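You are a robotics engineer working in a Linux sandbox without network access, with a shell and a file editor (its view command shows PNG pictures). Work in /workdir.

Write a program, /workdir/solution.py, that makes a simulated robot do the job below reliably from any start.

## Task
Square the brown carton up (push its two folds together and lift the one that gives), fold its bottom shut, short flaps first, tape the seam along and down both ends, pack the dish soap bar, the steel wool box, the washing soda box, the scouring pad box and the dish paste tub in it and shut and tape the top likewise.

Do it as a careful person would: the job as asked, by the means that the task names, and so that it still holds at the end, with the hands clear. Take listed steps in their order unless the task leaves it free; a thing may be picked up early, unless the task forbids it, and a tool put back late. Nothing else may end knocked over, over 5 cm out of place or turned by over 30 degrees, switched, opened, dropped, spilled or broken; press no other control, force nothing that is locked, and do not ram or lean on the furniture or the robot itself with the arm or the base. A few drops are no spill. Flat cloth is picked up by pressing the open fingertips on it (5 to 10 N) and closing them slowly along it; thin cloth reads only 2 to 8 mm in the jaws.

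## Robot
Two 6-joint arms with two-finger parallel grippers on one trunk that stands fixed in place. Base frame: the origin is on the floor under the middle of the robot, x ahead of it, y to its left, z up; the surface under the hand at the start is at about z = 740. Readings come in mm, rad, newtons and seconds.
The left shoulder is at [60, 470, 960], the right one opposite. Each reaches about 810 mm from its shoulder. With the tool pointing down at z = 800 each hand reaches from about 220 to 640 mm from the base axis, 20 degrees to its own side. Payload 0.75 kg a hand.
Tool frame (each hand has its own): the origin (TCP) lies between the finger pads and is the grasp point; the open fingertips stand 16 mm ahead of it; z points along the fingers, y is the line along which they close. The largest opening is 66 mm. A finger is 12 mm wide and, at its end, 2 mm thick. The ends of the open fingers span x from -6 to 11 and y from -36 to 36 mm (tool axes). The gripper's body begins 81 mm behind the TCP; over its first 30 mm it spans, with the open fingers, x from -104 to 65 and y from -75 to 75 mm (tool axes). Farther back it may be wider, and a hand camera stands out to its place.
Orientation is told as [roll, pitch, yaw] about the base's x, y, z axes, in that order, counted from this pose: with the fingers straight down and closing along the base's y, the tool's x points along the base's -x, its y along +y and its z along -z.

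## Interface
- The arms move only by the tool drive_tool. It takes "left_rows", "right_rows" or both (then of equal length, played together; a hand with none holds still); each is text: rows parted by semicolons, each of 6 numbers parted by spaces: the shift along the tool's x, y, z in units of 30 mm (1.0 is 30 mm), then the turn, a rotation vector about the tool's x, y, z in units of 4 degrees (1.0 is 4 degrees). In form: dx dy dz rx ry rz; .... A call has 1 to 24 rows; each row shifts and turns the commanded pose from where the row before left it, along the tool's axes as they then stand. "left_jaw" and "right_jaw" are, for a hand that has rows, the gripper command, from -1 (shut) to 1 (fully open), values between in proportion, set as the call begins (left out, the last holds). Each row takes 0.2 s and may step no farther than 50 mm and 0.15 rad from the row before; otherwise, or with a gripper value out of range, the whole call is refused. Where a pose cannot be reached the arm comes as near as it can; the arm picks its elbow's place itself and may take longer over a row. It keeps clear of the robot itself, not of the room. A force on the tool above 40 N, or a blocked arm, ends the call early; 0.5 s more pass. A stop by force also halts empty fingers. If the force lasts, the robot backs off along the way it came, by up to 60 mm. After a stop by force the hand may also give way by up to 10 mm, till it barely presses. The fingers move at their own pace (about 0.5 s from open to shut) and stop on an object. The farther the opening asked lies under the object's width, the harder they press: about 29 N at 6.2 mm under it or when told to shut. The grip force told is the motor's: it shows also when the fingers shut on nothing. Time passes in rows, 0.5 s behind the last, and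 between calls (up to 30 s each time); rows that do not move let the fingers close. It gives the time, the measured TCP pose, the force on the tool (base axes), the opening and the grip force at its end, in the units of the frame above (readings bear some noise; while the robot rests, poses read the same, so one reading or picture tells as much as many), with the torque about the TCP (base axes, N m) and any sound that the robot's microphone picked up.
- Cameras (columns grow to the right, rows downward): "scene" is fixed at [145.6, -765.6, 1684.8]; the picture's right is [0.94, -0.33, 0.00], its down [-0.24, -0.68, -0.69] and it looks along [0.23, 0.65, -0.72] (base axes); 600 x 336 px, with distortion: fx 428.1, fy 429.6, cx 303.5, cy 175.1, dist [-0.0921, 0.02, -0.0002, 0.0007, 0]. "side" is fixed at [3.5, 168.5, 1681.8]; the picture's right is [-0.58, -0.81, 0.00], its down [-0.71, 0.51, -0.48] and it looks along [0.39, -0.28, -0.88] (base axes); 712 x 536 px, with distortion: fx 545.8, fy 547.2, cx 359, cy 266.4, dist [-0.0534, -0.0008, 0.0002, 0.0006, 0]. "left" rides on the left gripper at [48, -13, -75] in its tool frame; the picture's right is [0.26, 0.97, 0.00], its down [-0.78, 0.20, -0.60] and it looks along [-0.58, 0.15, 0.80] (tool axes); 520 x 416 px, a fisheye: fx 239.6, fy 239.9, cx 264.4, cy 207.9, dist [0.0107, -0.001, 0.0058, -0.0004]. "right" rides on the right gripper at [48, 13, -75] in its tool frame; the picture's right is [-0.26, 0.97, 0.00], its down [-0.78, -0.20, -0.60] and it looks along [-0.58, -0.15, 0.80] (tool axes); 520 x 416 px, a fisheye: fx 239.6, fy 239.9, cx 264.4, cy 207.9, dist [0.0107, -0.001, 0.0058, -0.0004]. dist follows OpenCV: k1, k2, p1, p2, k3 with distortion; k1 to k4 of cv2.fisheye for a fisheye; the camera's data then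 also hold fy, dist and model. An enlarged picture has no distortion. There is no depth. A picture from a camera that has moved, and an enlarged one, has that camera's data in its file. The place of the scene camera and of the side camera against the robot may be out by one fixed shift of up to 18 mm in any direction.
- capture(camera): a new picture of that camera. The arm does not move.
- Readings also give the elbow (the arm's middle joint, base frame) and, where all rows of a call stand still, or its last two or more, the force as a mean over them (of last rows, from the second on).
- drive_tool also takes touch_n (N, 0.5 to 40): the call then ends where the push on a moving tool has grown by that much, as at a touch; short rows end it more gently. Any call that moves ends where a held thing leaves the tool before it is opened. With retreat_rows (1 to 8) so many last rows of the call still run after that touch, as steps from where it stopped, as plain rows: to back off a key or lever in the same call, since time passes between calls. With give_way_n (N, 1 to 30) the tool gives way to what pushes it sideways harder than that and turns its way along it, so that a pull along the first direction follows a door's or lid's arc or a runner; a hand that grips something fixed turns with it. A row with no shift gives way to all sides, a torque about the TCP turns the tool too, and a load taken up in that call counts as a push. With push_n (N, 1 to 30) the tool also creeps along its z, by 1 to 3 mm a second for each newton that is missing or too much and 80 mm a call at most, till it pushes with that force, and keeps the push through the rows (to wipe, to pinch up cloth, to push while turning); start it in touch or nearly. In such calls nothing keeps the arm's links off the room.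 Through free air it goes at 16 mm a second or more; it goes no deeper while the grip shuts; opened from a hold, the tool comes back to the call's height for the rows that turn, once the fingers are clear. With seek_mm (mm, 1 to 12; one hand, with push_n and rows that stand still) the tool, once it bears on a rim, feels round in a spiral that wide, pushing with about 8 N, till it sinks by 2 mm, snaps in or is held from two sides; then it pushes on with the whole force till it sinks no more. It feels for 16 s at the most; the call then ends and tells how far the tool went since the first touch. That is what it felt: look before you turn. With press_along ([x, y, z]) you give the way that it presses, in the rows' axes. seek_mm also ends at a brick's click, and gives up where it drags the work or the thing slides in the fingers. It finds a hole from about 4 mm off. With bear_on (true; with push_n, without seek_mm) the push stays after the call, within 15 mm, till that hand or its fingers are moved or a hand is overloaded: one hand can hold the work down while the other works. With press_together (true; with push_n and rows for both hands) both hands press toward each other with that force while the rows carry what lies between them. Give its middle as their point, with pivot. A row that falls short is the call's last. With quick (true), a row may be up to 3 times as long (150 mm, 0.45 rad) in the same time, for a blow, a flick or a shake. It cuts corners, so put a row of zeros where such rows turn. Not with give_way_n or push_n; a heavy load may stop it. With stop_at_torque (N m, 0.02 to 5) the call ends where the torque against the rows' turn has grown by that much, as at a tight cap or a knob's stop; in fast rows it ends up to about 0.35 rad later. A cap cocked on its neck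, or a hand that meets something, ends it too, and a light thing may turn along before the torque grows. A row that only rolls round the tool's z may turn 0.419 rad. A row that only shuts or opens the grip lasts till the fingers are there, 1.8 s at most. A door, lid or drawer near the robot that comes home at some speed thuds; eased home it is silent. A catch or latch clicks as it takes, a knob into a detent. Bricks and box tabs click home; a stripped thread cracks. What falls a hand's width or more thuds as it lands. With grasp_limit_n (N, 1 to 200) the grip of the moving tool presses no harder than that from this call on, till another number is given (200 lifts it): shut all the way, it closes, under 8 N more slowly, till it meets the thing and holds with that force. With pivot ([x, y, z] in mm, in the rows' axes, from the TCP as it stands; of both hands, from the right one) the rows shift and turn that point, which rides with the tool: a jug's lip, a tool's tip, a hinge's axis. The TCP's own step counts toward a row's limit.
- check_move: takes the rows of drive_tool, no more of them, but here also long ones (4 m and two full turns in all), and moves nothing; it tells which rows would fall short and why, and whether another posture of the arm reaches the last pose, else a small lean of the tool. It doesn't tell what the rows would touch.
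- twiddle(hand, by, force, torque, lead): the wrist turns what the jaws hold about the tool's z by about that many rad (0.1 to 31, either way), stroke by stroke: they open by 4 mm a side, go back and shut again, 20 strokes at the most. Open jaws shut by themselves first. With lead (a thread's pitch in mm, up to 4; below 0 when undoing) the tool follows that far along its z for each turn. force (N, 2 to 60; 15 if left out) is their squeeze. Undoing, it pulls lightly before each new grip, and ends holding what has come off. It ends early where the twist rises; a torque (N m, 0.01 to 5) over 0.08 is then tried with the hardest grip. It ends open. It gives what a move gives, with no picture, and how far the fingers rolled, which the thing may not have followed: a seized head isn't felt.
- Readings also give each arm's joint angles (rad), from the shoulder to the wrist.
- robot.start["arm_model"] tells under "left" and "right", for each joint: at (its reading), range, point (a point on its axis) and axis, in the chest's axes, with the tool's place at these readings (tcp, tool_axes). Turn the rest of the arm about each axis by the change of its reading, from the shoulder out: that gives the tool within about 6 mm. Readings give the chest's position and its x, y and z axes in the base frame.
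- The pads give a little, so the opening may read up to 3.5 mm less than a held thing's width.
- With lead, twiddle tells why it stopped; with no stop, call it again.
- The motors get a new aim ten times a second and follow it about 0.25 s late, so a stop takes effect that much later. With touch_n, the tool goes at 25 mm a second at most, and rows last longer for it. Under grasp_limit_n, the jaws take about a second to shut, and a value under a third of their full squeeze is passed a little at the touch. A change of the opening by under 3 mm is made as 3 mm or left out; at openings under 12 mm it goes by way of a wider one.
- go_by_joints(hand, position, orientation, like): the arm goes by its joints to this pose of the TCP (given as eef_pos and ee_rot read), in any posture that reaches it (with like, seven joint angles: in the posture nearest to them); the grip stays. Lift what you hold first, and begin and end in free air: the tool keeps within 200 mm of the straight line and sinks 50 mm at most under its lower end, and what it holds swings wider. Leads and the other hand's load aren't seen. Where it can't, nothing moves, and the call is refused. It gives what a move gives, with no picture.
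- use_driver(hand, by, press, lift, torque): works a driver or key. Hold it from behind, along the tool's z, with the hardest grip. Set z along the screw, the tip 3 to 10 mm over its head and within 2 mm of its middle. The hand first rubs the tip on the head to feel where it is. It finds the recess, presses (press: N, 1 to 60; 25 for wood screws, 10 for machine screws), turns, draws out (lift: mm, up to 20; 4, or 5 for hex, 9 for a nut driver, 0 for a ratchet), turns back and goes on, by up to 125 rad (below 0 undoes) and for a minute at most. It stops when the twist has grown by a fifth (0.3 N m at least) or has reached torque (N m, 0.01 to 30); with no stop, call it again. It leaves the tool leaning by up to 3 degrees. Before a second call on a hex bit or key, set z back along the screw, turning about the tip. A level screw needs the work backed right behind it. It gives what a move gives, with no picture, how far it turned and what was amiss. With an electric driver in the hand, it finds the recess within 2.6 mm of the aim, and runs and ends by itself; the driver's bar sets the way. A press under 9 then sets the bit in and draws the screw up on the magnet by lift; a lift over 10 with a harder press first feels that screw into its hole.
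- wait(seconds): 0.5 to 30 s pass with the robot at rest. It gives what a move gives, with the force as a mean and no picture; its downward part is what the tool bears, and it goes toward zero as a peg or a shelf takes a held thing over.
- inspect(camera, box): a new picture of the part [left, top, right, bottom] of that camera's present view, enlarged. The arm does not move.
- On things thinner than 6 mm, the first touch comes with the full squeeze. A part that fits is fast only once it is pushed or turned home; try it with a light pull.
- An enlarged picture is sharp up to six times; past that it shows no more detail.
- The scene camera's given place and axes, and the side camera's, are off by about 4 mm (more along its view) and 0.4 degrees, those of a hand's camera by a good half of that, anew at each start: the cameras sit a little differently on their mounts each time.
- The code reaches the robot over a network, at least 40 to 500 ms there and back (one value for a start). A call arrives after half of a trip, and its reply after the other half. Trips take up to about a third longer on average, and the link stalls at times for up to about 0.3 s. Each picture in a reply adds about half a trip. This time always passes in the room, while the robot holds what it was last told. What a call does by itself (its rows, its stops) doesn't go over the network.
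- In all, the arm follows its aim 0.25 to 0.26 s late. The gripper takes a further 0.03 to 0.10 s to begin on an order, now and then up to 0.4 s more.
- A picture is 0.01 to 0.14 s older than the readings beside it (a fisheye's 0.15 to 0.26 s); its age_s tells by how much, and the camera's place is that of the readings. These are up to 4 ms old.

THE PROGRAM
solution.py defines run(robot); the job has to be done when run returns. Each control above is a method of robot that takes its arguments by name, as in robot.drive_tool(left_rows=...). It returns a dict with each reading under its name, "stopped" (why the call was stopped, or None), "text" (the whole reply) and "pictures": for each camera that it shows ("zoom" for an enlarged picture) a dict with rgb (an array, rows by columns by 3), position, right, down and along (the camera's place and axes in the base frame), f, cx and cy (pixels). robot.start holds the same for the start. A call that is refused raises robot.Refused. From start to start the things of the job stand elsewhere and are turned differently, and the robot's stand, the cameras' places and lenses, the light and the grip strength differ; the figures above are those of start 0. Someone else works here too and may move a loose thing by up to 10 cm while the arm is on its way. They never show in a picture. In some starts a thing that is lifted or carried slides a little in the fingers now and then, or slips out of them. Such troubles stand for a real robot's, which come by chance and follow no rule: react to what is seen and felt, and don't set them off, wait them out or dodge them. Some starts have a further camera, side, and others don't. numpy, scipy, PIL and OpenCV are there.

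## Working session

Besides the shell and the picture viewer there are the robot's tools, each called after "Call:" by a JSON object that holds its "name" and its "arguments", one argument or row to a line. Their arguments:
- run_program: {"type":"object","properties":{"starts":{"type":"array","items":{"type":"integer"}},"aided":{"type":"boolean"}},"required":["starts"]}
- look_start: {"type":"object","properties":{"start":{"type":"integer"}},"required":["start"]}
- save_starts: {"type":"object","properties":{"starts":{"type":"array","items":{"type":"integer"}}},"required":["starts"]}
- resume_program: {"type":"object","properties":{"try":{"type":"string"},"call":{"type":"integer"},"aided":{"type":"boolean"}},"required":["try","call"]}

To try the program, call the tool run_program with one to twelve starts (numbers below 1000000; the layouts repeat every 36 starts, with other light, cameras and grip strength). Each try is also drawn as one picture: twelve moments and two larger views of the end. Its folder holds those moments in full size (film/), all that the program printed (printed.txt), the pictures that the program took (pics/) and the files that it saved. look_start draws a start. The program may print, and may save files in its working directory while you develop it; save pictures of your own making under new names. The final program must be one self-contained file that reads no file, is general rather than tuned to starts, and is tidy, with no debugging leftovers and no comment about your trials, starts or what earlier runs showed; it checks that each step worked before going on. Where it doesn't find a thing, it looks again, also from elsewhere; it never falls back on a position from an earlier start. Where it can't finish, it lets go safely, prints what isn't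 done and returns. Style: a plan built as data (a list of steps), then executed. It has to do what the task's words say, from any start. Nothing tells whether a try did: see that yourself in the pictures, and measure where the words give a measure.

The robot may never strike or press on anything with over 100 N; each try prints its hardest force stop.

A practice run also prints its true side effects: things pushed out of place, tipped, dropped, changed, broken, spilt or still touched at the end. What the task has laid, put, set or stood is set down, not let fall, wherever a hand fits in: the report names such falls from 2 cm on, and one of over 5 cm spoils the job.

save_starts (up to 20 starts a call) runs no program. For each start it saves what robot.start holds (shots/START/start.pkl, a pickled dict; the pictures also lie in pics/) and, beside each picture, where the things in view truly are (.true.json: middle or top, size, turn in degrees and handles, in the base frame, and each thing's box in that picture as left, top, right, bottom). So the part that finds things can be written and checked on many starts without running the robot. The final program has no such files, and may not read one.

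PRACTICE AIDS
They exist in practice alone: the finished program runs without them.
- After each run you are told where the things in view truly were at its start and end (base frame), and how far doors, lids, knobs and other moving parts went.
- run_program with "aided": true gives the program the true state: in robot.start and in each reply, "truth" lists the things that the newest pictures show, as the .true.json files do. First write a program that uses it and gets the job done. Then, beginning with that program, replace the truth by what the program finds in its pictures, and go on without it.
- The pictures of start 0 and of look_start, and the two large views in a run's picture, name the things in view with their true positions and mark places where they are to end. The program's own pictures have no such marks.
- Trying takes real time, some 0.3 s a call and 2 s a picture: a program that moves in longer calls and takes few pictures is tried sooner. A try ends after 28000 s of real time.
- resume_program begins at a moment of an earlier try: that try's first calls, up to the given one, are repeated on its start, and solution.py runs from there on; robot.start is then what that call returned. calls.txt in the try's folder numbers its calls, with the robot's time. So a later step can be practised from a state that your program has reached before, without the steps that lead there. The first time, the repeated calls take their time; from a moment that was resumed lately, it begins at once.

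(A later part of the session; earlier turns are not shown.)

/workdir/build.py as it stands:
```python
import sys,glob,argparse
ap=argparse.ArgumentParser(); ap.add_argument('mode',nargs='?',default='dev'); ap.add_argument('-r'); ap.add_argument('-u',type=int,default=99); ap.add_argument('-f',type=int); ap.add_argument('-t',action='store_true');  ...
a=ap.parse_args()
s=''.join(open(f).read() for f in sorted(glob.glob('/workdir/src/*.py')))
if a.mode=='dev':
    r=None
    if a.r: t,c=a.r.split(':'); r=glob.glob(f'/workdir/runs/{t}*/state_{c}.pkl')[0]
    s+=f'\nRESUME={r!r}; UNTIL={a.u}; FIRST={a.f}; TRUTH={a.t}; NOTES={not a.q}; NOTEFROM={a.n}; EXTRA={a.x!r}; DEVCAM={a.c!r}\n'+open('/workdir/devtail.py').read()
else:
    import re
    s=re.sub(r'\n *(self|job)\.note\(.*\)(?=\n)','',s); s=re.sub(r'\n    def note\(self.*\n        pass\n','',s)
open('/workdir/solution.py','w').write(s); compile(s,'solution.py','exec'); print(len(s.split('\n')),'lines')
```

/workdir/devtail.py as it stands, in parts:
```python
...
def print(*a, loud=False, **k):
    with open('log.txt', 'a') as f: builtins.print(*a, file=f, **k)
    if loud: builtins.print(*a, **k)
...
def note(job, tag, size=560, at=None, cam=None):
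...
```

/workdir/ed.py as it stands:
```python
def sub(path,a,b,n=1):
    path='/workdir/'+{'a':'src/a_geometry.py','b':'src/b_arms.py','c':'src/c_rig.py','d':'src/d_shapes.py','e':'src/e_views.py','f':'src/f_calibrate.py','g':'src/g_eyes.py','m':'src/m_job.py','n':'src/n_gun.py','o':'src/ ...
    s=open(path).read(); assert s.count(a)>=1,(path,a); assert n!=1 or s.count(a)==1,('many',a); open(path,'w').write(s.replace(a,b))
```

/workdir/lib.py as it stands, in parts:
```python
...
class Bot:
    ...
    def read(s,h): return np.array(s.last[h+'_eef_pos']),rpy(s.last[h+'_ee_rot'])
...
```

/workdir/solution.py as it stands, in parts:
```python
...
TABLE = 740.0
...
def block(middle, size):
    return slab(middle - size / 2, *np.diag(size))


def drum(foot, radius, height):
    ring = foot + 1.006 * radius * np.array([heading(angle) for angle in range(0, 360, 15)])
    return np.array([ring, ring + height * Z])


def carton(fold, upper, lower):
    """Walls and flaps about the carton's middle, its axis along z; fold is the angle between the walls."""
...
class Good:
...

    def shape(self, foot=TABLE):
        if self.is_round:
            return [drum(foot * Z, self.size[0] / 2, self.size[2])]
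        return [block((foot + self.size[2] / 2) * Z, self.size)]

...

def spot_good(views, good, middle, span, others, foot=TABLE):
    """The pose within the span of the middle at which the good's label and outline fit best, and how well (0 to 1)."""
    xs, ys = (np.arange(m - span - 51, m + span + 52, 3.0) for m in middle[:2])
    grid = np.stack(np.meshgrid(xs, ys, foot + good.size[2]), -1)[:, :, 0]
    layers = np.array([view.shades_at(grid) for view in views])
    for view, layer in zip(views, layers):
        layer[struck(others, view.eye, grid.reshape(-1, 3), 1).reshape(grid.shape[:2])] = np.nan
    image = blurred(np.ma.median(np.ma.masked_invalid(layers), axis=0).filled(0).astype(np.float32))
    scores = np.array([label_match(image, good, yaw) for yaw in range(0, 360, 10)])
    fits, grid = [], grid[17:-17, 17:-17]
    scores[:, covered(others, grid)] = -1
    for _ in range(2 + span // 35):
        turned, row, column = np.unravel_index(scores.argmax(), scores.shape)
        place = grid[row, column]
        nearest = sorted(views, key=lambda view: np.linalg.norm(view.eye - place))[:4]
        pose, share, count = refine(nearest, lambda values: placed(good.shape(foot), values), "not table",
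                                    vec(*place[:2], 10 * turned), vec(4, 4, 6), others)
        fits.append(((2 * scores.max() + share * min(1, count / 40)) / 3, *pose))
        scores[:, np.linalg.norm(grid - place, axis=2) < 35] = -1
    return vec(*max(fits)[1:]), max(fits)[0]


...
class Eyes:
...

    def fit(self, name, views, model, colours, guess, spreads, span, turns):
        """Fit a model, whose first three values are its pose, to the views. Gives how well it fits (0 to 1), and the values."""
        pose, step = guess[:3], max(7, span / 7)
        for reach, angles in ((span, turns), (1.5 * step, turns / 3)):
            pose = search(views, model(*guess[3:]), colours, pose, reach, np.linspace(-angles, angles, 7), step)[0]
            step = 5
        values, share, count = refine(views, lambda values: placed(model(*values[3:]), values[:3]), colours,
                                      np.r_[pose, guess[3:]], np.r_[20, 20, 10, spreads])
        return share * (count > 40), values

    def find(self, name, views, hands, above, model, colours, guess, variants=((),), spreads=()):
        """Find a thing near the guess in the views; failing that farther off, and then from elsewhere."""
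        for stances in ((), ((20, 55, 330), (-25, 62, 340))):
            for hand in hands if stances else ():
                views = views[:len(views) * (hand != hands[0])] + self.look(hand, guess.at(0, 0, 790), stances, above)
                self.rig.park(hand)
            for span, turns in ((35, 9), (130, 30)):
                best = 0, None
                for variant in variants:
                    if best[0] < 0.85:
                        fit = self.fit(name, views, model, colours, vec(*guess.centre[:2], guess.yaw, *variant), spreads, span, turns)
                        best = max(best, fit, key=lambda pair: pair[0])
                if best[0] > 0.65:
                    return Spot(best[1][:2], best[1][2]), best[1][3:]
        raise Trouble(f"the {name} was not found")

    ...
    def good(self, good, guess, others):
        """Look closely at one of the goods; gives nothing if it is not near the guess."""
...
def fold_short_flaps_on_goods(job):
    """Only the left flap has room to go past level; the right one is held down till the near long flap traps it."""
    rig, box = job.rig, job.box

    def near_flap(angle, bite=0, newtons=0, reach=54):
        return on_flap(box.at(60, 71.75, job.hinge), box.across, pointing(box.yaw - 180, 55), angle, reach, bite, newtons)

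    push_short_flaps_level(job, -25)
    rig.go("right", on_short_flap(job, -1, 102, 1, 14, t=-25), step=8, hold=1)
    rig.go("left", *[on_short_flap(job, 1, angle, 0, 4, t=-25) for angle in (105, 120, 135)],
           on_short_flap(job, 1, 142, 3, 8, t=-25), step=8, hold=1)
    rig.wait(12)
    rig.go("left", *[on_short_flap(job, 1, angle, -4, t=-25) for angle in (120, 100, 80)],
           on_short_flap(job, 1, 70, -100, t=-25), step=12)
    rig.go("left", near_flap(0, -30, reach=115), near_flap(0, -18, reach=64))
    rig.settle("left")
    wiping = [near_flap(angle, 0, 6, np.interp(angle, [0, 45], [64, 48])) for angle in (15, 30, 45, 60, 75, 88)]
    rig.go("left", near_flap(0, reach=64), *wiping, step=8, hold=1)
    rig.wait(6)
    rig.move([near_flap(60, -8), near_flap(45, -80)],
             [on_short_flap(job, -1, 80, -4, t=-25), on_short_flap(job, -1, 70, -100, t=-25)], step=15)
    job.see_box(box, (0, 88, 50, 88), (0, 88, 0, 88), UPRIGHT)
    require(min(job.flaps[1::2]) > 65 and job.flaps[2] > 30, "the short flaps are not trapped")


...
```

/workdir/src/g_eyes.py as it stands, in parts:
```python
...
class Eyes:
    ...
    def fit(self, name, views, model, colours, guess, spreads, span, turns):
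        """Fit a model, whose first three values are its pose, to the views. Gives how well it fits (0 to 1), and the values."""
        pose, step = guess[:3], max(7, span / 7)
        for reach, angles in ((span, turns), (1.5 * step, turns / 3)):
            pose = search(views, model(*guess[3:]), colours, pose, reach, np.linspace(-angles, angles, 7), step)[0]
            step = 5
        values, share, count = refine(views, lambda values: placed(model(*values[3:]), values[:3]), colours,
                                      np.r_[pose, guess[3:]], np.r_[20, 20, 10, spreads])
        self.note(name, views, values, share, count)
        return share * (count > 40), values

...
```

```bash
cd /workdir && cat src/n_gun.py
```

```text
# ---------------------------------------------------------------- the tape gun

END_GRIP, MID_GRIP = -165, -113                        # places along the handle
READY_YAW = 62
HANGING_DIP = {ON_FLAPS: 36, ON_BOTTOM: 41}            # the steeper the fingers cross the handle, the firmer they hold it


def on_handle(gun, s, dip, lift=0):
    return way(gun.at(s, HANDLE_SIDE, 768 + lift), pointing(gun.yaw, dip))


def see_gun(job, guess, hand="right"):
    job.gun = job.eyes.gun(guess, hand, job.hinge + 110 if job.hinge else 860)


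def drag(rig, hand, touch, slide, newtons):
    """Press a fingertip on a thing's top and slide the thing over the table."""
    arm = rig.arms[hand]
    for turned in (25, 15, 0):
        R = on_edge(bearing(touch - arm.shoulder) + turned, 46)
        if all(arm.reaches(way(place, R), 578) for place in (touch, touch + slide)):
            break
    back = 110 * Z - 60 * unit(at_height(R[:, 2], 0))
    rig.go(hand, way(touch + back, R), way(touch + 25 * Z, R), jaw=0)
    rig.settle(hand)
    rig.go(hand, way(touch + 3 * Z, R), way(touch - 2 * Z, R, -newtons * Z), step=6, hold=1)
    rig.go(hand, way(touch - 2 * Z + slide, R, newtons * (0.5 * unit(slide) - Z)), step=6, hold=1)
    rig.go(hand, way(touch + slide + 20 * Z, R), way(touch + slide + back, R), step=20)


def handle_distance(job, gun):
    return np.hypot(*(gun.at(HANDLE_END, HANDLE_SIDE, 0) - job.rig.arms["right"].shoulder)[:2])


def nearer(gun):
    """The gun a little nearer to the right arm, without coming into the carton's room."""
    return Spot(gun.centre - 4 * (heading(READY_YAW) if gun.centre[0] > 600 else Y), gun.yaw)


def draw_gun_nearer(job):
    """Where the right hand cannot get round the handle, the left drags the gun by a fingertip over its weight."""
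    shoulder, reach = at_height(job.rig.arms["left"].shoulder, 797), 731
    for _ in range(4):
        goal = job.gun
        while handle_distance(job, goal) > 700:
            goal = nearer(goal)
        start, end = (gun.at(-22, -11, 797) - shoulder for gun in (job.gun, goal))
        touch, beyond = capped(start, reach), np.linalg.norm(start) - reach
        if handle_distance(job, job.gun) < 728 or beyond > 45:
            return
        slide = -(beyond + 8) * unit(start) if beyond > 8 else capped(end, reach) - touch
        job.rig.park("right")
        drag(job.rig, "left", shoulder + touch, slide, 7)
        job.note("dragged", at=job.gun.at(-60, 0, 780))
        see_gun(job, Spot(job.gun.centre + slide, job.gun.yaw), "left")
        job.rig.park("left")


def swing_handle(job, yaw):
    """Hook a finger round the end of the handle and swing the gun about its roll."""
    rig, gun, side = job.rig, job.gun, np.sign(job.gun.yaw - yaw)

    def hooked(angle, slack=0, lift=0):
        corner = Spot(gun.centre, angle).at(HANDLE_END, HANDLE_SIDE - 10 * side, 772 + lift)
        for ease in np.linspace(0, 1, 11):
            azimuth, dip = min(angle, 62) - 24 * ease, 48 - 16 * ease
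            if side < 0:
                azimuth = min(angle, 70) - 20 * ease
            waypoint = way(corner + 12 * heading(azimuth if side > 0 else angle) + side * (31 - slack) * heading(azimuth + 90),
                           pointing(azimuth, dip))
            if rig.arms["right"].reaches(waypoint, 572 + 16 * ease):
                break
        return waypoint

    rig.go("right", shifted(hooked(gun.yaw, 10), vec(-60, -50, 95)), hooked(gun.yaw, 10, 35), jaw=66)
    rig.settle("right")
    rig.go("right", hooked(gun.yaw, 10), step=10)
    rig.go("right", *[hooked(angle) for angle in np.linspace(gun.yaw, yaw, 6)], step=8, hold=1)
    job.note("swung", at=gun.at(-60, 0, 780))
    rig.go("right", hooked(yaw, 15), shifted(hooked(yaw, 15), vec(-10, -10, 35)), shifted(hooked(yaw, 15), vec(-60, -50, 95)), step=20)
    see_gun(job, Spot(gun.centre, yaw))


def take_handle(job, s, dip):
    rig, gun = job.rig, job.gun
    rig.go("right", shifted(on_handle(gun, s, dip), 130 * Z - 50 * gun.along), on_handle(gun, s, dip, 35), jaw=56)
    rig.settle("right")
    require(rig.reach_down("right", on_handle(gun, s, dip)), "the fingers do not get round the handle of the tape gun")
    rig.grip("right", 0, grasp_limit_n=200)
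    job.note("gripped", at=gun.at(-60, 0, 780))
    require_handle(job)


def require_handle(job):
    require(15 < job.rig.opening("right") < 30, "the handle of the tape gun is not in the fingers")


def let_handle_go(job):
    p, R, _ = job.rig.aim("right")
    job.rig.go("right", (p, R, NO_PUSH), jaw=56, hold=2)
    job.held = job.put_down = None
    job.rig.go("right", (p + 45 * Z - 15 * R[:, 2], R, NO_PUSH), (p + 120 * Z - 60 * R[:, 2], R, NO_PUSH), step=20)


def handle_dip(job, gun, s):
    """The steepest dip at which the right hand reaches that place on the handle, if any."""
    return next((dip for dip in range(48, 35, -2) if job.rig.arms["right"].reaches(on_handle(gun, s, dip), 580)), None)


def slide_gun(job, goal):
    """Take the gun by the end of its handle and slide it over the table."""
    start = job.gun
    take_handle(job, END_GRIP, handle_dip(job, start, END_GRIP))
    stages = [start.toward(goal, share) for share in np.linspace(0.25, 1, 4)]
    job.rig.go("right", *[on_handle(gun, END_GRIP, handle_dip(job, gun, END_GRIP) or 36, 2) for gun in stages],
               step=8, spin=3, hold=1)
    let_handle_go(job)
    see_gun(job, goal)


def can_lift(job, gun, stretch):
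    return gun.yaw < READY_YAW + 10 and job.rig.arms["right"].stretch(*on_handle(gun, MID_GRIP, 47)[:2]) < stretch


def ready_place(job):
    gun = Spot(job.gun.centre, min(job.gun.yaw, READY_YAW))
    while not can_lift(job, gun, 526):
        gun = nearer(gun)
    return gun


def lay_gun_ready(job):
    """Bring the gun to lie so that the right hand can lift it by the middle of its handle."""
    for _ in range(6):
        if can_lift(job, job.gun, 542):
            return
        if job.gun.yaw < READY_YAW + 10 and handle_dip(job, job.gun, END_GRIP):
            slide_gun(job, ready_place(job))
        else:
            swing_handle(job, min(READY_YAW, job.gun.yaw - 8))
    raise Trouble("the tape gun does not come within reach")


def make_gun_ready(job):
    see_gun(job, job.gun)
    draw_gun_nearer(job)
    lay_gun_ready(job)
    job.rig.park()


def hang(job):
    """The dip of the fingers at which the held gun hangs plumb."""
    return np.degrees(np.arctan2(job.held[1][2, 0], job.held[1][0, 0]))


def swing_plumb(job, grip, dip):
    """With the fingers at that dip, ease their hold on the handle till the gun has swung plumb, and see how it sits."""
    rig = job.rig
    rig.go("right", way(job.lane().at(215, -90, 1075), pointing(job.box.yaw - 90, dip), 5 * Z), step=10, spin=3, hold=3)
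    rig.grip("right", 0, grasp_limit_n=14)
    hold_lid(job, 72)
    rig.grip("right", 0, grasp_limit_n=200)
    rig.arms["right"].trim = np.zeros(6)
    down = unit(rig.pose("right")[1].T @ -Z * [1, 0, 1])
    axes = np.c_[down, Y, np.cross(down, Y)]
    job.held, job.put_down = (TIP - 3 * Z - axes @ vec(grip[0], HANDLE_SIDE, grip[2]), axes), lambda: break_off_taping(job)
    require_handle(job)
    job.held = job.eyes.held_gun(*job.held)


def take_gun(job):
    """Lift the gun by its handle and let it hang between the fingers."""
    rig = job.rig
    see_gun(job, job.gun)
    lay_gun_ready(job)
    take_handle(job, MID_GRIP, 47)
    gun, wanted = job.gun, HANGING_DIP[job.hinge]
    grip = gun.local(rig.tip("right", TIP - 3 * Z))
    lift = [way(gun.at(MID_GRIP - back, HANDLE_SIDE, z), pointing(gun.yaw, dip), carried * Z)
            for back, z, dip, carried in ((0, 768, 47, 0), (12, 790, 47, 3), (45, 880, 46, 3), (85, 1000, 42, 5), (105, 1050, 38, 5))]

    def lower_again():
        rig.go("right", *[stage for stage in lift[::-1] if stage[0][2] < rig.pose("right")[0][2] + 10], step=8, spin=3, hold=1)
        let_handle_go(job)

    job.put_down = lower_again
    rig.go("right", *lift[1:], step=10, spin=3, hold=1)
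    require(rig.lag("right")[2] > -40, "the tape gun does not come up")
    swing_plumb(job, grip, wanted)
    if hang(job) > wanted + 8:
        swing_plumb(job, grip, max(2 * wanted + 3 - hang(job), 22))
    job.note("plumb %d" % hang(job), at=job.lane().at(215, -90, 975))
    require(lid_is_held(job), "the long flaps are not held down")


def roller(job):
    """Where on the lane, and how high above the lid's hinges, the roller is if the gun has not given in the fingers."""
    (p, R), (origin, axes) = job.rig.pose("right"), job.held
    return job.lane().local(p + R @ (origin + axes @ ROLLER)) - job.hinge * Z


def rolling(job, s, z, lean, forward=0, up=0, t=0):
    """A waypoint with the held gun's roller on the lane, the handle leaning forward and the roller pushing so."""
    lane, (origin, axes) = job.lane(), job.held
    along = -Z * cos(lean) - lane.along * sin(lean)
    R = np.c_[along, np.cross(lane.across, along), lane.across] @ axes.T
    p, R, push = way(lane.at(s, t, job.hinge + z), R, forward * lane.along + (up + 1) * Z, origin + axes @ ROLLER)
    return p, R, push + wrench(R, origin + axes @ GUN_WEIGHT_AT, 5 * Z)


def tape_seam(job):
    """Roll the gun up the near end wall, along the seam and down the far end wall, and tear the tape off."""
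    rig, aside = job.rig, np.zeros(3)

    def roll(*stages, step=5):
        """Keeps the roller to the seam, and tells how many rips of unrolling tape were heard."""
        rig.sounds = ""
        rig.go("right", *[shifted(rolling(job, *stage), aside) for stage in stages], step=step, spin=3, hold=2)
        aside[:] = capped(aside - 0.6 * roller(job)[1] * job.lane().across, 15)
        job.note("roll %d %d" % stages[-1][:2], at=job.lane().at(stages[-1][0], 0, job.hinge + 50), size=400)
        require_handle(job)
        return rig.sounds.count("rip")

    def hover(*stages):
        roll(*stages, step=9)
        aside[:] = 0
        rig.settle("right")

    def up_near_wall():
        """The handle is pried against the fingers to press the roller on the wall."""
        rips = 0
        for pry, enough in ((28, 2), (38, 1), (48, 1)):
            hover((-136, -15, 12), (-133, -66, 6))
            pressed = [(pry - 116, z, lean - pry / 4, 6, 2, -pry / 6) for z, lean in ((-57, 11), (-45, 12), (-34, 15), (-10, 24))]
            rips += roll((-120, -63, 6), *pressed[:2], step=6) + roll(*pressed[2:])
            if rips >= enough:
                return

    def along_top(rips, *stages):
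        """Press the roller on the lid and run it through the places, each with its lean."""
        level = np.clip(roller(job)[2] + 2, 3, 12)
        for more in (0, 2, 4):
            if more:
                roll(*[(s, 24, lean) for s, lean in stages[::-1]], step=8)
            pressed = [(s, level - 2 * more, lean, 2, -np.interp(lean, [25, 42], [10, 9]) - more) for s, lean in stages]
            if roll(*pressed, step=6) >= rips:
                return
        raise Trouble("no tape comes off the roll")

    def down_far_wall():
        """The gun lies nearly level and pushes the roller on the wall by its length."""
        hover((134, 10, 62), (136, -12, 82))
        roll((120, -12, 82), (106, -14, 82, -7), step=7)
        z = -14
        for _ in range(3):
            if roller(job)[2] > -46:
                z -= min(roller(job)[2] + 54, 45)
                roll((106, z, 82, -7, -2))

    rig.go("right", rolling(job, 150, 35, 15, t=-70), rolling(job, -40, 35, 18, t=-60), rolling(job, -142, 25, 18), step=15, spin=3)
    up_near_wall()
    roll((-123, -4, 22), (-120, 24, 22), (-95, 26, 21), step=7)
    aside[:] = 0
    rig.settle("right")
    along_top(1, (-93, 21), (-45, 11))
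    rig.go("left", on_lid(job, 55, -9, 18), on_lid(job, 45, 48, 18), on_lid(job, 45, 50, 2, 8), step=10, hold=1)
    along_top(2, (-45, 11), (-20, 12), (35, 26))
    along_top(1, (35, 26), (85, 40), (108, 46))
    job.flaps, job.taped = SHUT, True
    with suppress(Trouble):
        down_far_wall()
    roll((150, -50, 55), (215, -20, 20), step=8)
    rig.go("left", on_lid(job, 45, 50, 20), on_lid(job, 20, 110, 90), step=20)
    rig.park("left")


def break_off_taping(job):
    """Bring the gun clear of the carton from wherever the taping stopped, and lay it down."""
    s, t, z = roller(job)
    if s < 160:
        clear = (150, z, 55) if s > 100 else (1.2 * s, 35, np.interp(s, [0, 120], [15, 45]))
        job.rig.go("right", rolling(job, *clear, t=t), rolling(job, 200, 35, 18, t=-60), step=10, spin=3)
    lay_gun_down(job)


def lay_gun_down(job):
    """Stand the gun on its roller and let it lean over till it lies where it was taken."""
    rig, gun = job.rig, job.gun
    if not job.held:
        return
    origin, axes = job.held
    length = np.linalg.norm((origin + axes @ ROLLER - TIP) * [1, 0, 1])
    plumb = hang(job)

    def lowering(ahead, height, dip, carried):
        return way(gun.at(MID_GRIP + ahead, HANDLE_SIDE, height), pointing(gun.yaw, dip), carried * Z)

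    def propped(tilt):
        return TABLE + 10 + length * cos(tilt) + 25 * sin(tilt)

    def let_it_lie():
        rig.go("right", lowering(0, 850, 28, 3), lowering(0, 800, 42, 3), lowering(0, 768, 47, 1), step=7, spin=3, hold=2)
        let_handle_go(job)

    rig.go("right", lowering(-20, TABLE + length + 70, plumb, 5), lowering(35, TABLE + length + 45, plumb - 22, 5), step=12, spin=3)
    rig.go("right", lowering(45, propped(24), plumb - 20, 4), step=6, spin=3, hold=1)
    job.put_down = let_it_lie
    rig.go("right", lowering(0, propped(42), 10, 3), step=6, spin=3, hold=1)
    let_it_lie()
    see_gun(job, gun)


def check_tape(job):
    job.see_box(job.box, SHUT, (50, 89, 50, 89))
    views = job.eyes.from_aside(HANDS) + job.eyes.look("right", job.box.at(-60, 0, job.hinge), ((-45, 48, 280),), job.hinge + 60)
    job.rig.park()
    require(not job.eyes.tape_gaps(views, job.box, job.hinge), "the tape has gaps")


def put_gun_back(job):
    """Slide the lying gun back to where it was found, and swing its handle back as far as the hand reaches."""
    home = job.gun_home
    yaw = next((yaw for yaw in home.yaw - np.arange(3, 16) if handle_distance(job, Spot(home.centre, yaw)) < 735), home.yaw - 16)
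    see_gun(job, job.gun)
    for _ in range(5):
        gun, back = job.gun, Spot(home.centre, job.gun.yaw)
        if gun.near(Spot(home.centre, yaw), 26, 8):
            break
        if gun.near(back, 22, 90):
            swing_handle(job, yaw)
        elif gun.yaw < READY_YAW + 10 and handle_dip(job, gun, END_GRIP):
            slide_gun(job, next(goal for goal in (gun.toward(back, share) for share in np.linspace(1, 0, 21))
                                if handle_dip(job, goal, END_GRIP)))
        else:
            swing_handle(job, min(READY_YAW, gun.yaw - 8))
    job.rig.park()
    require(job.gun.near(home, 40, 25), "the tape gun is not back in its place")
```

```bash
cd /workdir && cat src/o_pack.py; cat devtail.py
```

```text
# ---------------------------------------------------------------- the goods
# The hand fits into the carton only near its middle, leaning back, with its fingers closing along the seam.

CARRY_HEIGHT = 962
SQUEEZE = 18                                           # N; the full grip would crush a thin box


def grip_point(good):
    """How far beyond the middle of a good, and how far below its top, the fingers take it."""
    return (0, 13) if good.is_round else (good.size[0] / 2 - 14, 9)


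def taking(good, spot, azimuth, lift=0):
    ahead, down = grip_point(good)
    return way(at_height(spot.centre, TABLE + good.size[2] - down + lift) + ahead * heading(azimuth),
               pointing(azimuth, 70 if good.is_round else 58))


def in_box(box, s, t, z, dip, lean=0):
    return way(box.at(s, -t, z), turn(box.across, -lean) @ pointing(box.yaw - 90, dip))


def outward(job, spot):
    return spot.centre - at_height(job.rig.arms["right"].shoulder, 0)


def above(job, good, spot, azimuth):
    """A waypoint over a good's place, clear of all that lies on the table."""
    back = np.interp(np.linalg.norm(outward(job, spot)), [400, 600], [0, 45])
    return shifted(taking(good, spot, azimuth, 110), -back * unit(outward(job, spot)))


def look_for(job, wanted):
    return job.eyes.goods(wanted, job.bulk(job.goods.keys() - wanted), (job.hinge or 770) + 115)


def find_goods(job):
    """Look the goods' side of the table over. Those that are not seen keep their last known places."""
    job.goods |= look_for(job, [good for good in GOODS if good not in job.packed])


def holds(job, good):
    return abs(job.rig.opening("right") - good.size[1] + 1.5) < 5


def can_take(job, good, spot, azimuth, stretch):
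    return all(job.rig.arms["right"].reaches(taking(good, spot, azimuth, lift), stretch + lift / 2) for lift in range(0, 90, 15))


def approach(job, good, spot):
    """The way that the fingers are to point, nearly along the good, and how much nearer it first has to come."""
    out = outward(job, spot)
    along = bearing(out) + (0 if good.is_round else wrap(spot.yaw - bearing(out) - 10, 180) + 10)
    return next(((along + turned, short) for short in range(0, 160, 5) for turned in (0, 6, -6, 12, -12, 18, -18)
                 if can_take(job, good, Spot(spot.centre - short * unit(out), 0), along + turned, 570)), (along, 0))


def roll_back(job, good):
    """Look for the good lying on a long side, and roll it over with a fingertip toward where the table is bare."""
    lying = good.on_its_side()
    spot = look_for(job, [lying]).get(lying)
    require(spot and not good.is_round, f"the {good.name} was not found")
    toward = max((spot.across, -spot.across),
                 key=lambda side: job.eyes.bare[covered(solids(good.shape(), Spot(spot.centre + 50 * side, spot.yaw)), MAP)].sum())
    drag(job.rig, "right", spot.at(0, 0, TABLE + lying.size[2] + 2) + 5 * toward, 45 * toward, 4)
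    job.goods[good] = Spot(spot.centre + 40 * toward, spot.yaw)


def take(job, good, spot, azimuth, depth, sure):
    """Reach for the good and lift it, unless a last look shows that it is gone. Tells whether it came along."""
    rig = job.rig
    rig.go("right", above(job, good, spot, azimuth), jaw=66)
    rig.go("right", taking(good, spot, azimuth, 25), step=15)
    rig.settle("right")
    if (sure or job.eyes.still_shows(good, spot)) and rig.reach_down("right", taking(good, spot, azimuth, -depth)):
        rig.grip("right", 0, grasp_limit_n=SQUEEZE)
        job.note("taken", at=spot.at(0, 0, 800))
    if holds(job, good):
        job.put_down = lambda: holds(job, good) and set_down(job, good, spot, azimuth, depth)
    else:
        rig.grip("right", 66)
    rig.go("right", taking(good, spot, azimuth, 45), above(job, good, spot, azimuth), step=15)
    return holds(job, good)


def pick(job, good):
    """Take one of the goods off the table, drawing it nearer first if need be. Gives how much deeper than usual it is held."""
    missed = []
    for _ in range(7):
        spot = good in job.goods and job.eyes.good(good, job.goods[good], job.bulk(job.goods.keys() - {good}))
        if not spot:
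            job.goods.pop(good, None)
            find_goods(job)
            spot = job.goods.get(good)
        if not spot:
            roll_back(job, good)
            continue
        job.goods[good], out = spot, outward(job, spot)
        azimuth, short = approach(job, good, spot)
        if short:
            slide = -(short + 15) * unit(out)
            drag(job.rig, "right", at_height(spot.centre, TABLE + good.size[2] + 2), slide, 4)
            job.goods[good] = Spot(spot.centre + slide, spot.yaw)
            continue
        before = sum(spot.near(other, 6, 181) for other in missed)
        depth = np.interp(before, [0, 3], [0, 9]) + np.interp(np.linalg.norm(out), [350, 550], [5, 0])
        if take(job, good, spot, azimuth, depth, sure=before > 0):
            return depth
        missed.append(spot)
    raise Trouble(f"the {good.name} was not found or does not stay in the fingers")


def set_down(job, good, spot, azimuth, depth):
    rig = job.rig
    rig.go("right", above(job, good, spot, azimuth), taking(good, spot, azimuth, 45), step=20, spin=6)
    rig.settle("right")
    rig.go("right", taking(good, spot, azimuth, 10), taking(good, spot, azimuth, -depth - 2), step=9, hold=1)
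    job.note("set down", at=spot.at(0, 0, 800))
    rig.grip("right", 66)
    job.goods[good], job.put_down = Spot(spot.centre, azimuth), None
    rig.go("right", taking(good, spot, azimuth, 45), above(job, good, spot, azimuth), step=20)


def work_area(job):
    """The room that the carton, the hands at its folds and the handle of the gun will need on the table."""
    ready = ready_place(job)
    guns = (job.gun, Spot(job.gun.centre, ready.yaw), job.gun.toward(ready, 0.5), ready)
    return (solids([drum(TABLE * Z, 145, 1)], job.station(0))
            + solids([block(TABLE * Z, vec(360, 250, 1)), block(TABLE * Z, vec(410, 100, 1))], job.flat_place())
            + [gun.place(block(vec(-130, HANDLE_SIDE, TABLE), vec(170, 84, 1))) for gun in guns])


def free_place(job, good, area):
    """The nearest place outside the area where the table is bare and the fingers have room round the good, if any."""
    others = [solid for other, spot in job.goods.items() if other is not good for solid in solids(other.shape(), spot)]
    room, outside = (3 * cv2.distanceTransform(np.pad(free, 1).astype(np.uint8), cv2.DIST_L2, 5)[1:-1, 1:-1]
                     for free in (job.eyes.bare & ~covered(others, MAP), ~covered(area, MAP)))
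    room = np.minimum(room, outside + 10)
    for needed in (46, 40):
        for place in sorted(MAP[::2, ::2][room[::2, ::2] > needed], key=lambda p: np.linalg.norm(p - job.goods[good].centre)):
            out = outward(job, Spot(place, 0))
            for turned in (0, -20, 20, -40, 40) if np.linalg.norm(out) > 320 else ():
                spot = Spot(place, bearing(out) + turned)
                ends = np.round((spot.place(np.outer([-16, 16], X)) - MAP[0, 0])[:, :2] / 3).astype(int)
                if (good.is_round or room[tuple(ends.T)].min() > needed) and can_take(job, good, spot, spot.yaw, 558):
                    return spot


def clear_work_area(job):
    """Set aside the goods that lie where the work is to be done."""
    find_goods(job)
    area = work_area(job)
    for good in sorted(job.goods, key=lambda good: -job.goods[good].centre[0]):
        points = between(corners_of(solids(good.shape(), job.goods[good])), *edge_points(good.shape(), 12))
        spot = covered(area, points).any() and free_place(job, good, area)
        if spot:
            depth = pick(job, good)
            set_down(job, good, spot, spot.yaw, depth)
    job.rig.park()


def place_for_packing(job):
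    """Turn the carton so that the right hand reaches into it over a long wall."""
    bring_box(job, job.station(180, 310))


def pack(job, good, s, t, z, dip):
    """Set one of the goods down in the carton, the fingertips at s along the seam, t beyond it and the height z."""
    rig = job.rig
    if good in job.packed:
        return
    pick(job, good)
    job.see_box(job.box, job.flaps, hands=["left"])
    require(job.box.near(job.station(180, 310), 35, 15), "the carton has been moved")
    box, lean, entry = job.box, 0.42 * s, max(68, dip + 2)
    outside = in_box(box, s / 4, -130, CARRY_HEIGHT, dip)
    descent = [in_box(box, s / 4, t - 30, CARRY_HEIGHT, dip), in_box(box, 0.7 * s, t - 22, 925, dip + 2, lean),
               in_box(box, 0.8 * s, t - 6, 885, entry - 2, lean), in_box(box, 0.85 * s, t - 3, 850, entry, lean),
               in_box(box, 0.95 * s, t, z + 15, dip + 1, lean)]

    def withdraw():
        rig.go("right", *[stage for stage in descent[::-1] if stage[0][2] > rig.pose("right")[0][2]], outside, step=18)

    rig.go("right", outside, step=22, spin=6)
    require(holds(job, good), f"the {good.name} has slipped from the fingers")
    set_back, job.put_down = job.put_down, lambda: (withdraw(), set_back())
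    rig.go("right", *descent[:2], step=20, spin=5)
    require(rig.reach_down("right", descent[2], slack=18), f"the {good.name} does not go into the carton")
    if holds(job, good):
        rig.go("right", *descent[3:], in_box(box, s, t, z, dip, lean), step=8, spin=3, hold=1)
        for aside in (-8, 8, 0):
            if rig.lag("right")[2] > 11:
                rig.go("right", in_box(box, s + aside, t, z - 4, dip, lean), step=4, hold=1)
    job.note("down")
    arrived, job.put_down = holds(job, good), None
    job.packed.append(good)
    del job.goods[good]
    rig.grip("right", min(66, good.size[1] + 14))
    job.note("let go")
    withdraw()
    if not arrived and look_for(job, [good]):
        job.packed.remove(good)
        raise Trouble(f"the {good.name} has fallen beside the carton")


def place_for_closing(job):
    job.see_box(job.box, job.flaps)
    bring_box(job, job.station(90, 375))


# ================================================================ DEV TAIL
import pickle, json, glob, traceback
np.set_printoptions(precision=1, suppress=True, linewidth=200)
import sys
import builtins
def print(*a, loud=False, **k):
    with open('log.txt', 'a') as f: builtins.print(*a, file=f, **k)
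    if loud: builtins.print(*a, **k)
CAL20 = {'left': np.radians([-.9, .5, -.5, 2.2, -.3, -3.4]), 'right': np.radians([.3, .1, 0, -.5, -.3, .2])}
_call = Rig.call
def call(s, name, **k):
    try:
        r = _call(s, name, **k)
    except s.robot.Refused as e:
        print('  REFUSED', name, e); raise
    s.n = getattr(s, 'n', 0) + 1
    if r.get('truth'): s.truth = r['truth']; TRUTHS.append((s.n, r['truth']))
    ex = [l for l in r['text'].split('\n') if not l.startswith(('t:', 'left_', 'right_', 'chest', 'left joints', 'right joints', 'truth', 'stops so far')) and 'of its own' not in l and l != 'taken' and l.strip()]
    if ex: print(f'  [{s.n}]', ' | '.join(ex)[:400])
    return r
Rig.call = call
_play = Rig.play
def play(s, rows, jaws, options):
    for h, rs in rows.items():
        a = s.arms[h]; Q = np.array([a.aim_q] + [r[1] for r in rs]); far = max(a.stretch(*r[0][:2]) for r in rs); room = min(a.room(q) for q in Q[1:]); m = abs(Q[1:, 4]).min(); dq = abs(np.diff(Q, axis=0)).max()
        near = min(np.hypot(*(r[0][0] - a.hand * r[0][1][:, 2] - a.shoulder)[:2]) for r in rs)
        if near < 200 or far > 585 or room < 0.03 or m < 0.15 or dq > 0.45: print(f'  IKWARN #{getattr(s,"n",0)+1} {h} near {near:.0f} far {far:.0f} room {room:.2f} q4 {m:.2f} dq {dq:.2f}', np.round(min(Q[1:], key=a.room), 2).tolist())
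    return _play(s, rows, jaws, options)
Rig.play = play
def _proj(c, P):
    Q = (np.asarray(P, float) - c['position']) @ np.c_[c['right'], c['down'], c['along']]; x, y = Q[..., 0] / Q[..., 2], Q[..., 1] / Q[..., 2]; k = 1 + c['dist'][0] * (x * x + y * y)
    return np.stack([c['f'] * x * k + c['cx'], c['f'] * y * k + c['cy']], -1)
def zoomat(rig, cam, P, size, name=None):
    cam = cam if cam in rig.cams else 'scene'
    c = rig.cams[cam]; uv = _proj(c, np.array([P]))[0]; d = (np.array(P) - c['position']) @ c['along']; H, W = c['rgb'].shape[:2]
    w = min(W, max(size * c['f'] / d, W / 6)); h = w * H / W; x = np.clip(uv[0] - w / 2, 0, W - w); y = np.clip(uv[1] - h / 2, 0, H - h)
    r = rig.call('inspect', camera=cam, box=[int(v) for v in (x, y, x + w, y + h)]); cv2.imwrite(f'{rig.n:03d}_{name or cam}.png', r['pictures']['zoom']['rgb'][:, :, ::-1])
    return {t['name'].replace('brown carton ', ''): t for t in r.get('truth') or []}
def angles_of(T):
    nm = lambda n: ''.join({'left': 'L', 'right': 'R', 'front': 'F', 'back': 'K', 'top': 't', 'bottom': 'b', 'wall': 'w', 'flap': ''}.get(w, '?') for w in n.split())
    return ' '.join(f"{nm(n)}={t['now']:.0f}" for n, t in sorted(T.items(), key=lambda x: x[0].split()[-2:][0] * ('flap' in x[0]) + x[0]) if 'now' in t and (abs(t['now']) > 2.5) and not ('wall' in n and (n != 'left wall' or 86 < t['now'] < 92)))
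def true_box(T):
    c = lambda n: np.array(T[n]['centre']) if n in T else None
    F, K, L, R = c('brown carton'), c('back wall'), c('left wall'), c('right wall')
    if L is not None and R is not None: mid = (L + R) / 2
    elif F is not None and K is not None: mid = (F + K) / 2
    else: return None
    yaw = T['brown carton']['yaw'] if 'brown carton' in T else bearing(L - R)
    return mid, (yaw - 45) % 180 + 45
def goods_of(T, b):
    out = []
    for g in GOODS:
        if g.name in T and b:
            t = T[g.name]; l = Spot(b[0], b[1]).local(np.array(t['centre']))
            if abs(l[0]) < 130 and abs(l[1]) < 100: out.append(f"{g.name.split()[1]}{np.int32(l.round())} y{wrap(t['yaw'] - b[1] - 90, 180):.0f} t{t.get('tilt')}")
    return out
def note(job, tag, size=560, at=None, cam=None):
    rig = job.rig
    if not job.box or not NOTES or getattr(job, 'step', 99) < NOTEFROM: return
    T = zoomat(rig, cam or DEVCAM, job.box.at(0, 0, 850) if at is None else at, size, 'n_' + tag.replace(' ', '_')); b = true_box(T); tl = T.get('brown carton', {}).get('tilt')
    print(f'#{rig.n} {tag}:', *[f"{h[0]}{rig.tip(h)} d{rig.pose(h)[0]-rig.aim(h)[0]} F{rig.force(h).round()} w{rig.opening(h):.0f}" for h in HANDS if np.linalg.norm(rig.aim(h)[0] - PARKED[h][0]) > 1], angles_of(T), *([f'box{b[0]} {b[1]:.0f}' + (f' tilt{tl}' if tl not in (90, None) else '')] if b else []), *(goods_of(T, b) if 13 < getattr(job, 'step', 0) < 23 else []))
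    if job.held and tag.startswith('roll '):
        lane = job.lane(); L = lambda v: np.array([v @ lane.along, v @ lane.across, v[2]]); p, R = rig.pose('right'); o, A = job.held; u = R @ A[:, 0]
        print(f'      rigid{lane.local(p+R@(o+A@ROLLER))-job.hinge*Z} lean {np.degrees(np.arctan2(-u@lane.along,-u[2])):.0f} F{L(rig.force("right"))} M{L(np.array(rig.now["right_moment"]))*100} w{rig.opening("right")*10:.0f}')
    return T
Job.note = note
Rig.note = lambda s, *f: print('   rig', s.n, *f)
def eyenote(s, tag, views, *facts):
    print(f'   eyes #{s.rig.n} {tag}:', *[np.round(f, 2).tolist() for f in facts])
    if SAVE:
        for v in views:
            if not hasattr(v, 'saved'): v.saved = len(VIEWS); VIEWS.append(dict(hand=v.arm.name, angles=v.angles, pic=v.lens, table=v.table, errors=v.arm.errors))
        FINDS.append((tag, s.rig.n, [v.saved for v in views], facts)); pickle.dump(dict(views=VIEWS, finds=FINDS, truth=TRUTHS, start=s.rig.begin), open('seen.pkl', 'wb'))
Eyes.note = eyenote
VIEWS, FINDS, TRUTHS, SAVE = [], [], [], True
def dump(job, index):
    rig = job.rig
    pickle.dump(dict(index=index, job={k: v for k, v in job.__dict__.items() if k not in ('rig', 'eyes', 'put_down')}, rig={k: v for k, v in rig.__dict__.items() if k not in ('robot',)},
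                     eyes={k: v for k, v in job.eyes.__dict__.items() if k != 'rig'}), open(f'state_{rig.n}.pkl', 'wb'))
class _U(pickle.Unpickler):
    def find_class(s, m, n): return globals()[n] if n in globals() and isinstance(globals()[n], type) and not m.startswith('numpy') else super().find_class(m, n)
import types
_m = types.ModuleType('devsol'); sys.modules['devsol'] = _m
for _n, _c in list(globals().items()):
    if isinstance(_c, type) and _c.__module__ == Rig.__module__ and _c is not Rig: _c.__module__ = 'devsol'; setattr(_m, _n, _c)
def run(robot):
    first = 0
    if RESUME:
        st = _U(open(RESUME, 'rb')).load(); first = st['index']
        job = Job.__new__(Job); job.rig = Rig.__new__(Rig); job.eyes = Eyes.__new__(Eyes)
        job.__dict__.update(st['job']); job.rig.__dict__.update(st['rig']); job.eyes.__dict__.update(st['eyes']); job.rig.robot = robot; job.put_down = None; job.packed = [g for g in GOODS if g.name in [k.name for k in job.packed]]; job.eyes.rig = job.rig
        job.goods = {next(g for g in GOODS if g.name == k.name): v for k, v in job.goods.items()}
        job.__dict__.setdefault('taped', st["index"] in (10, 11, 12, 25, 26, 27))
        if 'left_eef_pos' in robot.start: job.rig.now = robot.start
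    else:
        job = Job(robot); job.rig.n = 0; job.rig.cams = dict(robot.start['pictures']); job.rig.begin = {k: v for k, v in robot.start.items() if k != 'pictures'}
    if FIRST is not None: first = FIRST
    if EXTRA: return exec(open(EXTRA).read(), dict(globals(), job=job, rig=job.rig))
    def wrapped(index, step):
        def action(job, *arguments):
            job.step = index
            try:
                step.action(job, *arguments)
            except Trouble as e:
                print('TROUBLE in', index, step.label, ':', e, f'call {job.rig.n} t={job.rig.now["t"]:.0f}'); job.note('trouble'); raise
            except Exception:
                print('TROUBLE', traceback.format_exc(), loud=True); raise
            dump(job, index + 1); print(f'== {index} {step.label} done at call {job.rig.n} t={job.rig.now["t"]:.0f}')
        return Step(step.label, action, *step.arguments, back=min(step.back, index - first), needed=step.needed)
    undone = carry_out(job, [wrapped(i, step) for i, step in enumerate(PLAN) if first <= i <= UNTIL])
    print('undone:', [step.label for step in undone][:3], loud=True)
```

```bash
cd /workdir && for r in 069 070 071 072 073; do echo -n "$r: "; for d in runs/${r}_start*; do s=${d##*start}; echo -n "$s($((s%36))) "; done; echo; done
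python3 - <<'E'
from ed import sub
sub('g','def fit(self, name, views,','def fit(self, views,')
sub('g','self.note(name, views, values, share, count)','self.note("fit", views, values, share, count)')
sub('g','self.fit(name, views,','self.fit(views,')
sub('f','def spot_good(views, good, middle, span, others, foot=TABLE):','def spot_good(views, good, middle, span, others):')
sub('f','np.meshgrid(xs, ys, foot + good.size[2])','np.meshgrid(xs, ys, TABLE + good.size[2])')
sub('f','good.shape(foot)','good.shape()')
sub('d','''    def shape(self, foot=TABLE):
        if self.is_round:
            return [drum(foot * Z, self.size[0] / 2, self.size[2])]
        return [block((foot + self.size[2] / 2) * Z, self.size)]''','''    def shape(self):
        if self.is_round:
            return [drum(TABLE * Z, self.size[0] / 2, self.size[2])]
        return [block((TABLE + self.size[2] / 2) * Z, self.size)]''')
sub('m','''    """Only the left flap has room to go past level; the right one is held down till the near long flap traps it."""''','''    """Only the left flap has room to go past level; the right one is held down till the near long flap traps it.

    The finger wipes down that long flap toward its hinge, so that it bends the crease and does not shove the carton.
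    """''')
E
grep -n "shape(" src/*.py | grep -v "shape()" | head
python3 build.py final && python3 - <<'E'
import ast,re,collections
s=open('/workdir/solution.py').read(); t=ast.parse(s)
names=collections.Counter(re.findall(r'[A-Za-z_]\w*',s))
for n in ast.walk(t):
    if isinstance(n,(ast.FunctionDef,ast.ClassDef)) and names[n.name]<2: print('unused def',n.name)
    if isinstance(n,ast.FunctionDef):
        loads={x.id for x in ast.walk(n) if isinstance(x,ast.Name) and isinstance(x.ctx,ast.Load)}
        st={x.id for x in ast.walk(n) if isinstance(x,ast.Name) and isinstance(x.ctx,ast.Store)}|{a.arg for a in n.args.args}
        u=[x for x in st-loads if x not in('_','self')]
        if u: print(n.name,u)
for n in t.body:
    if isinstance(n,ast.Assign):
        for x in ast.walk(n.targets[0]):
            if isinstance(x,ast.Name) and names[x.id]<2: print('unused const',x.id)
for m in set(re.findall(r'self\.(\w+)',s)):
    if len(re.findall(r'\.'+m+r'\b',s))<2 and f'def {m}' not in s: print('attr once',m)
print('triple blank',s.count('\n\n\n\n'), 'note' in s, max(map(len,s.split('\n'))))
E
```

```text
069: 0(0) 1(1) 20(20) 24(24) 33(33) 4(4) 5(5) 9(9) 
070: 0(0) 1(1) 10(10) 15(15) 20(20) 22(22) 24(24) 32(32) 33(33) 4(4) 5(5) 9(9) 
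071: 0(0) 1(1) 15(15) 20(20) 24(24) 32(32) 33(33) 4(4) 5(5) 9(9) 
072: 361(1) 430(34) 447(15) 492(24) 514(10) 545(5) 598(22) 620(8) 657(9) 704(20) 749(29) 769(13) 
073: 514(10) 545(5) 769(13) 794(2) 810(18) 849(21) 861(33) 878(14) 904(4) 932(32) 955(19) 972(0) 
src/d_shapes.py:75:    def shape(self):
src/d_shapes.py:124:    return np.concatenate([prism.reshape(-1, 3) for prism in shape])
src/d_shapes.py:148:    return struck(shape, 1e6 * Z, points.reshape(-1, 3)).reshape(points.shape[:-1])
src/e_views.py:42:        grid = np.stack(np.meshgrid(np.arange(280, 740, 8), np.arange(-400, 240, 8), TABLE), -1).reshape(-1, 3)
src/e_views.py:80:        grid = pixels.reshape(len(pixels), -1, 2).astype(np.float32)
src/e_views.py:82:        return values.reshape(pixels.shape[:-1] + image.shape[2:])
src/e_views.py:113:    shifts = np.stack(np.meshgrid(ticks, ticks, 0), -1).reshape(-1, 1, 3)
src/f_calibrate.py:9:        for hand, errors in zip(HANDS, values[:34].reshape(2, 17)):
src/f_calibrate.py:13:        return [placed(shape, pose) for (shape, _, _), pose in zip(things, values[34:].reshape(-1, 3))]
src/f_calibrate.py:36:    return values[34:].reshape(-1, 3), (tally[:, 0] / tally[:, 1]).min()
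2035 lines
triple blank 0 False 140
```

```bash
cd /workdir && cat src/a_geometry.py | sed -n 1,30p; grep -n "def " src/a_geometry.py src/b_arms.py
```

```text
"""Square up a flat carton, tape its bottom, pack five things in it and tape its top."""
from contextlib import suppress

import cv2
import numpy as np

# ---------------------------------------------------------------- geometry

X, Y, Z = np.eye(3)
TABLE = 740.0
HANDS = ("left", "right")
SIDES = {"left": 1, "right": -1}


class Trouble(Exception):
    """A step cannot go on."""


def require(condition, complaint):
    if not condition:
        raise Trouble(complaint)


def vec(*values):
    return np.array(values, float)


def unit(v):
    return np.asarray(v, float) / np.linalg.norm(v)

src/a_geometry.py:19:def require(condition, complaint):
src/a_geometry.py:24:def vec(*values):
src/a_geometry.py:28:def unit(v):
src/a_geometry.py:32:def capped(v, length):
src/a_geometry.py:36:def sin(degrees):
src/a_geometry.py:40:def cos(degrees):
src/a_geometry.py:44:def wrap(degrees, period=360):
src/a_geometry.py:48:def heading(degrees):
src/a_geometry.py:52:def bearing(v):
src/a_geometry.py:56:def at_height(p, z):
src/a_geometry.py:60:def rot_exp(v):
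src/a_geometry.py:64:def rot_log(R):
src/a_geometry.py:72:def turn(axis, degrees):
src/a_geometry.py:76:def about_y(a):
src/a_geometry.py:81:def about_z(a):
src/a_geometry.py:86:def tool_frame(fingers, closing):
src/a_geometry.py:93:def pointing(azimuth, dip):
src/a_geometry.py:98:def on_edge(azimuth, dip, side=1):
src/a_geometry.py:106:    def __init__(self, centre, yaw):
src/a_geometry.py:110:    def at(self, s, t, z):
src/a_geometry.py:113:    def place(self, points):
src/a_geometry.py:116:    def local(self, point):
src/a_geometry.py:119:    def toward(self, other, share):
src/a_geometry.py:122:    def near(self, other, mm, degrees):
src/b_arms.py:15:    def __init__(self, name, start):
src/b_arms.py:33:    def set_errors(self, errors):
src/b_arms.py:38:    def true_pose(self, q):
src/b_arms.py:43:    def true_angles(self, p, R, near=WRIST_BENT):
src/b_arms.py:48:    def chain(self, q):
src/b_arms.py:60:    def forward(self, q):
src/b_arms.py:63:    def stretch(self, p, R):
src/b_arms.py:66:    def solutions(self, p, R):
src/b_arms.py:80:    def inverse(self, p, R, near):
src/b_arms.py:83:    def room(self, q):
src/b_arms.py:87:    def reaches(self, waypoint, stretch=572):
src/b_arms.py:92:    def command(self, q, way, push):
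```

```bash
cd /workdir && rm -rf src_075 && cp -r src src_075 && python3 build.py && timeout 300 python3 dry.py 3,6 -q 2>&1 | tail -5; python3 build.py; python3 -c "print([s%36 for s in (1011,1050,1087,1127,1164,1204,1241,1283,1321,1358,1395,1432)])"
```

```text
2188 lines
Traceback (most recent call last):
  File "/workdir/dry.py", line 104, in <module>
    a=[x for x in sys.argv[1:] if not x.startswith('-') and ':' not in x]; lo,hi=next((map(int,x.split(':')) for x in sys.argv[1:] if ':' in x),(0,99)); lays=list(map(int,a)) or range(36)
                                                                                                                                                              ~~~~^^^^^^^^^^^^
ValueError: invalid literal for int() with base 10: '3,6'
2188 lines
[3, 6, 7, 11, 12, 16, 17, 23, 25, 26, 27, 28]
```

```bash
cd /workdir && timeout 300 python3 dry.py 3 6 -q 2>&1 | tail -5; python3 build.py; tail -3 solution.py; grep -n "^RESUME=" solution.py
```

```text
    for l,t,info,w in mp.Pool(2).imap(one,lays) if len(lays)>1 else map(one,lays):
                      ^^^^^^^^^^^^^^^^^^^^^^^^^^^^^^^^^^^^^^^^^^^^^^^^^^^^^^^^^^^
    raise value
IndexError: tuple index out of range
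2188 lines
        return Step(step.label, action, *step.arguments, back=min(step.back, index - first), needed=step.needed)
    undone = carry_out(job, [wrapped(i, step) for i, step in enumerate(PLAN) if first <= i <= UNTIL])
    print('undone:', [step.label for step in undone][:3], loud=True)
2074:RESUME=None; UNTIL=99; FIRST=None; TRUTH=False; NOTES=True; NOTEFROM=0; EXTRA=None; DEVCAM='side'
```

```bash
cd /workdir && timeout 300 python3 dry.py 3 -q 2>&1 | tail -22; grep -n "fit\b\|\.shape(\|spot_good\|def note\|Eyes\." dry.py
```

```text
  File "/workdir/dry.py", line 108, in <module>
    for l,t,info,w in mp.Pool(2).imap(one,lays) if len(lays)>1 else map(one,lays):
                      ^^^^^^^^^^^^^^^^^^^^^^^^^^^^^^^^^^^^^^^^^^^^^^^^^^^^^^^^^^^
  File "/workdir/dry.py", line 106, in one
    j,info,w=dry(l,lo,hi,'-t' in sys.argv); return l,j.rig.t,info,w
             ~~~^^^^^^^^^^^^^^^^^^^^^^^^^^
  File "/workdir/dry.py", line 94, in dry
    try: f(j,*a)
         ~^^^^^^
  File "/workdir/src/m_job.py", line 175, in square_up
    line_up(job)
    ~~~~~~~^^^^^
  File "/workdir/src/m_job.py", line 87, in line_up
    job.box = job.eyes.flat_carton(job.box)
              ~~~~~~~~~~~~~~~~~~~~^^^^^^^^^
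  File "/workdir/src/g_eyes.py", line 90, in flat_carton
    return self.find("flat carton", self.from_aside(HANDS), HANDS, 860, lambda: lying_carton(2), "card", guess)[0]
           ~~~~~~~~~^^^^^^^^^^^^^^^^^^^^^^^^^^^^^^^^^^^^^^^^^^^^^^^^^^^^^^^^^^^^^^^^^^^^^^^^^^^^^^^^^^^^^^^^^^^
  File "/workdir/src/g_eyes.py", line 86, in find
    return Spot(best[1][:2], best[1][2]), best[1][3:]
                             ~~~~~~~^^^
IndexError: tuple index out of range
41:        obs['goods']=[b for g,sp in j.goods.items() for b in solids(g.shape(),sp)]
65:    def fit(s,name,views,model,colours,guess,*a): s.rig.t+=1.5; return 1,guess
71:        s.bare=BARE[W.l] if W.l in BARE else (MAP[...,0]>W.near)&(MAP[...,1]<W.left)&(MAP[...,1]>-440+W.left-325)&~covered(others+[block(vec(W.near+205,W.left-655,750),vec(215,215,10)),block(vec(W.hub[0]+200,0,750),vec(170,2000,10))]+[b for g,sp in out.items() for b in solids(g.shape(),sp)],MAP)
98:        if W.step==2: W.area=work_area(j); W.after=dict(j.goods); info+=['STAYS '+g.name for g,sp in j.goods.items() if covered(W.area,corners_of(solids(g.shape(),sp))).any()]
```

```bash
cd /workdir && sed -i 's/def fit(s,name,views,model/def fit(s,views,model/' dry.py && timeout 300 python3 dry.py 3 6 -q 2>&1 | tail -5; python3 build.py
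```

```text
3 l q4 n=1 6:-1 m78,m80
10 r lift n=2 6:-6 3:-4 n310
25 r lift n=2 6:-6 3:-5 n310
2188 lines
```

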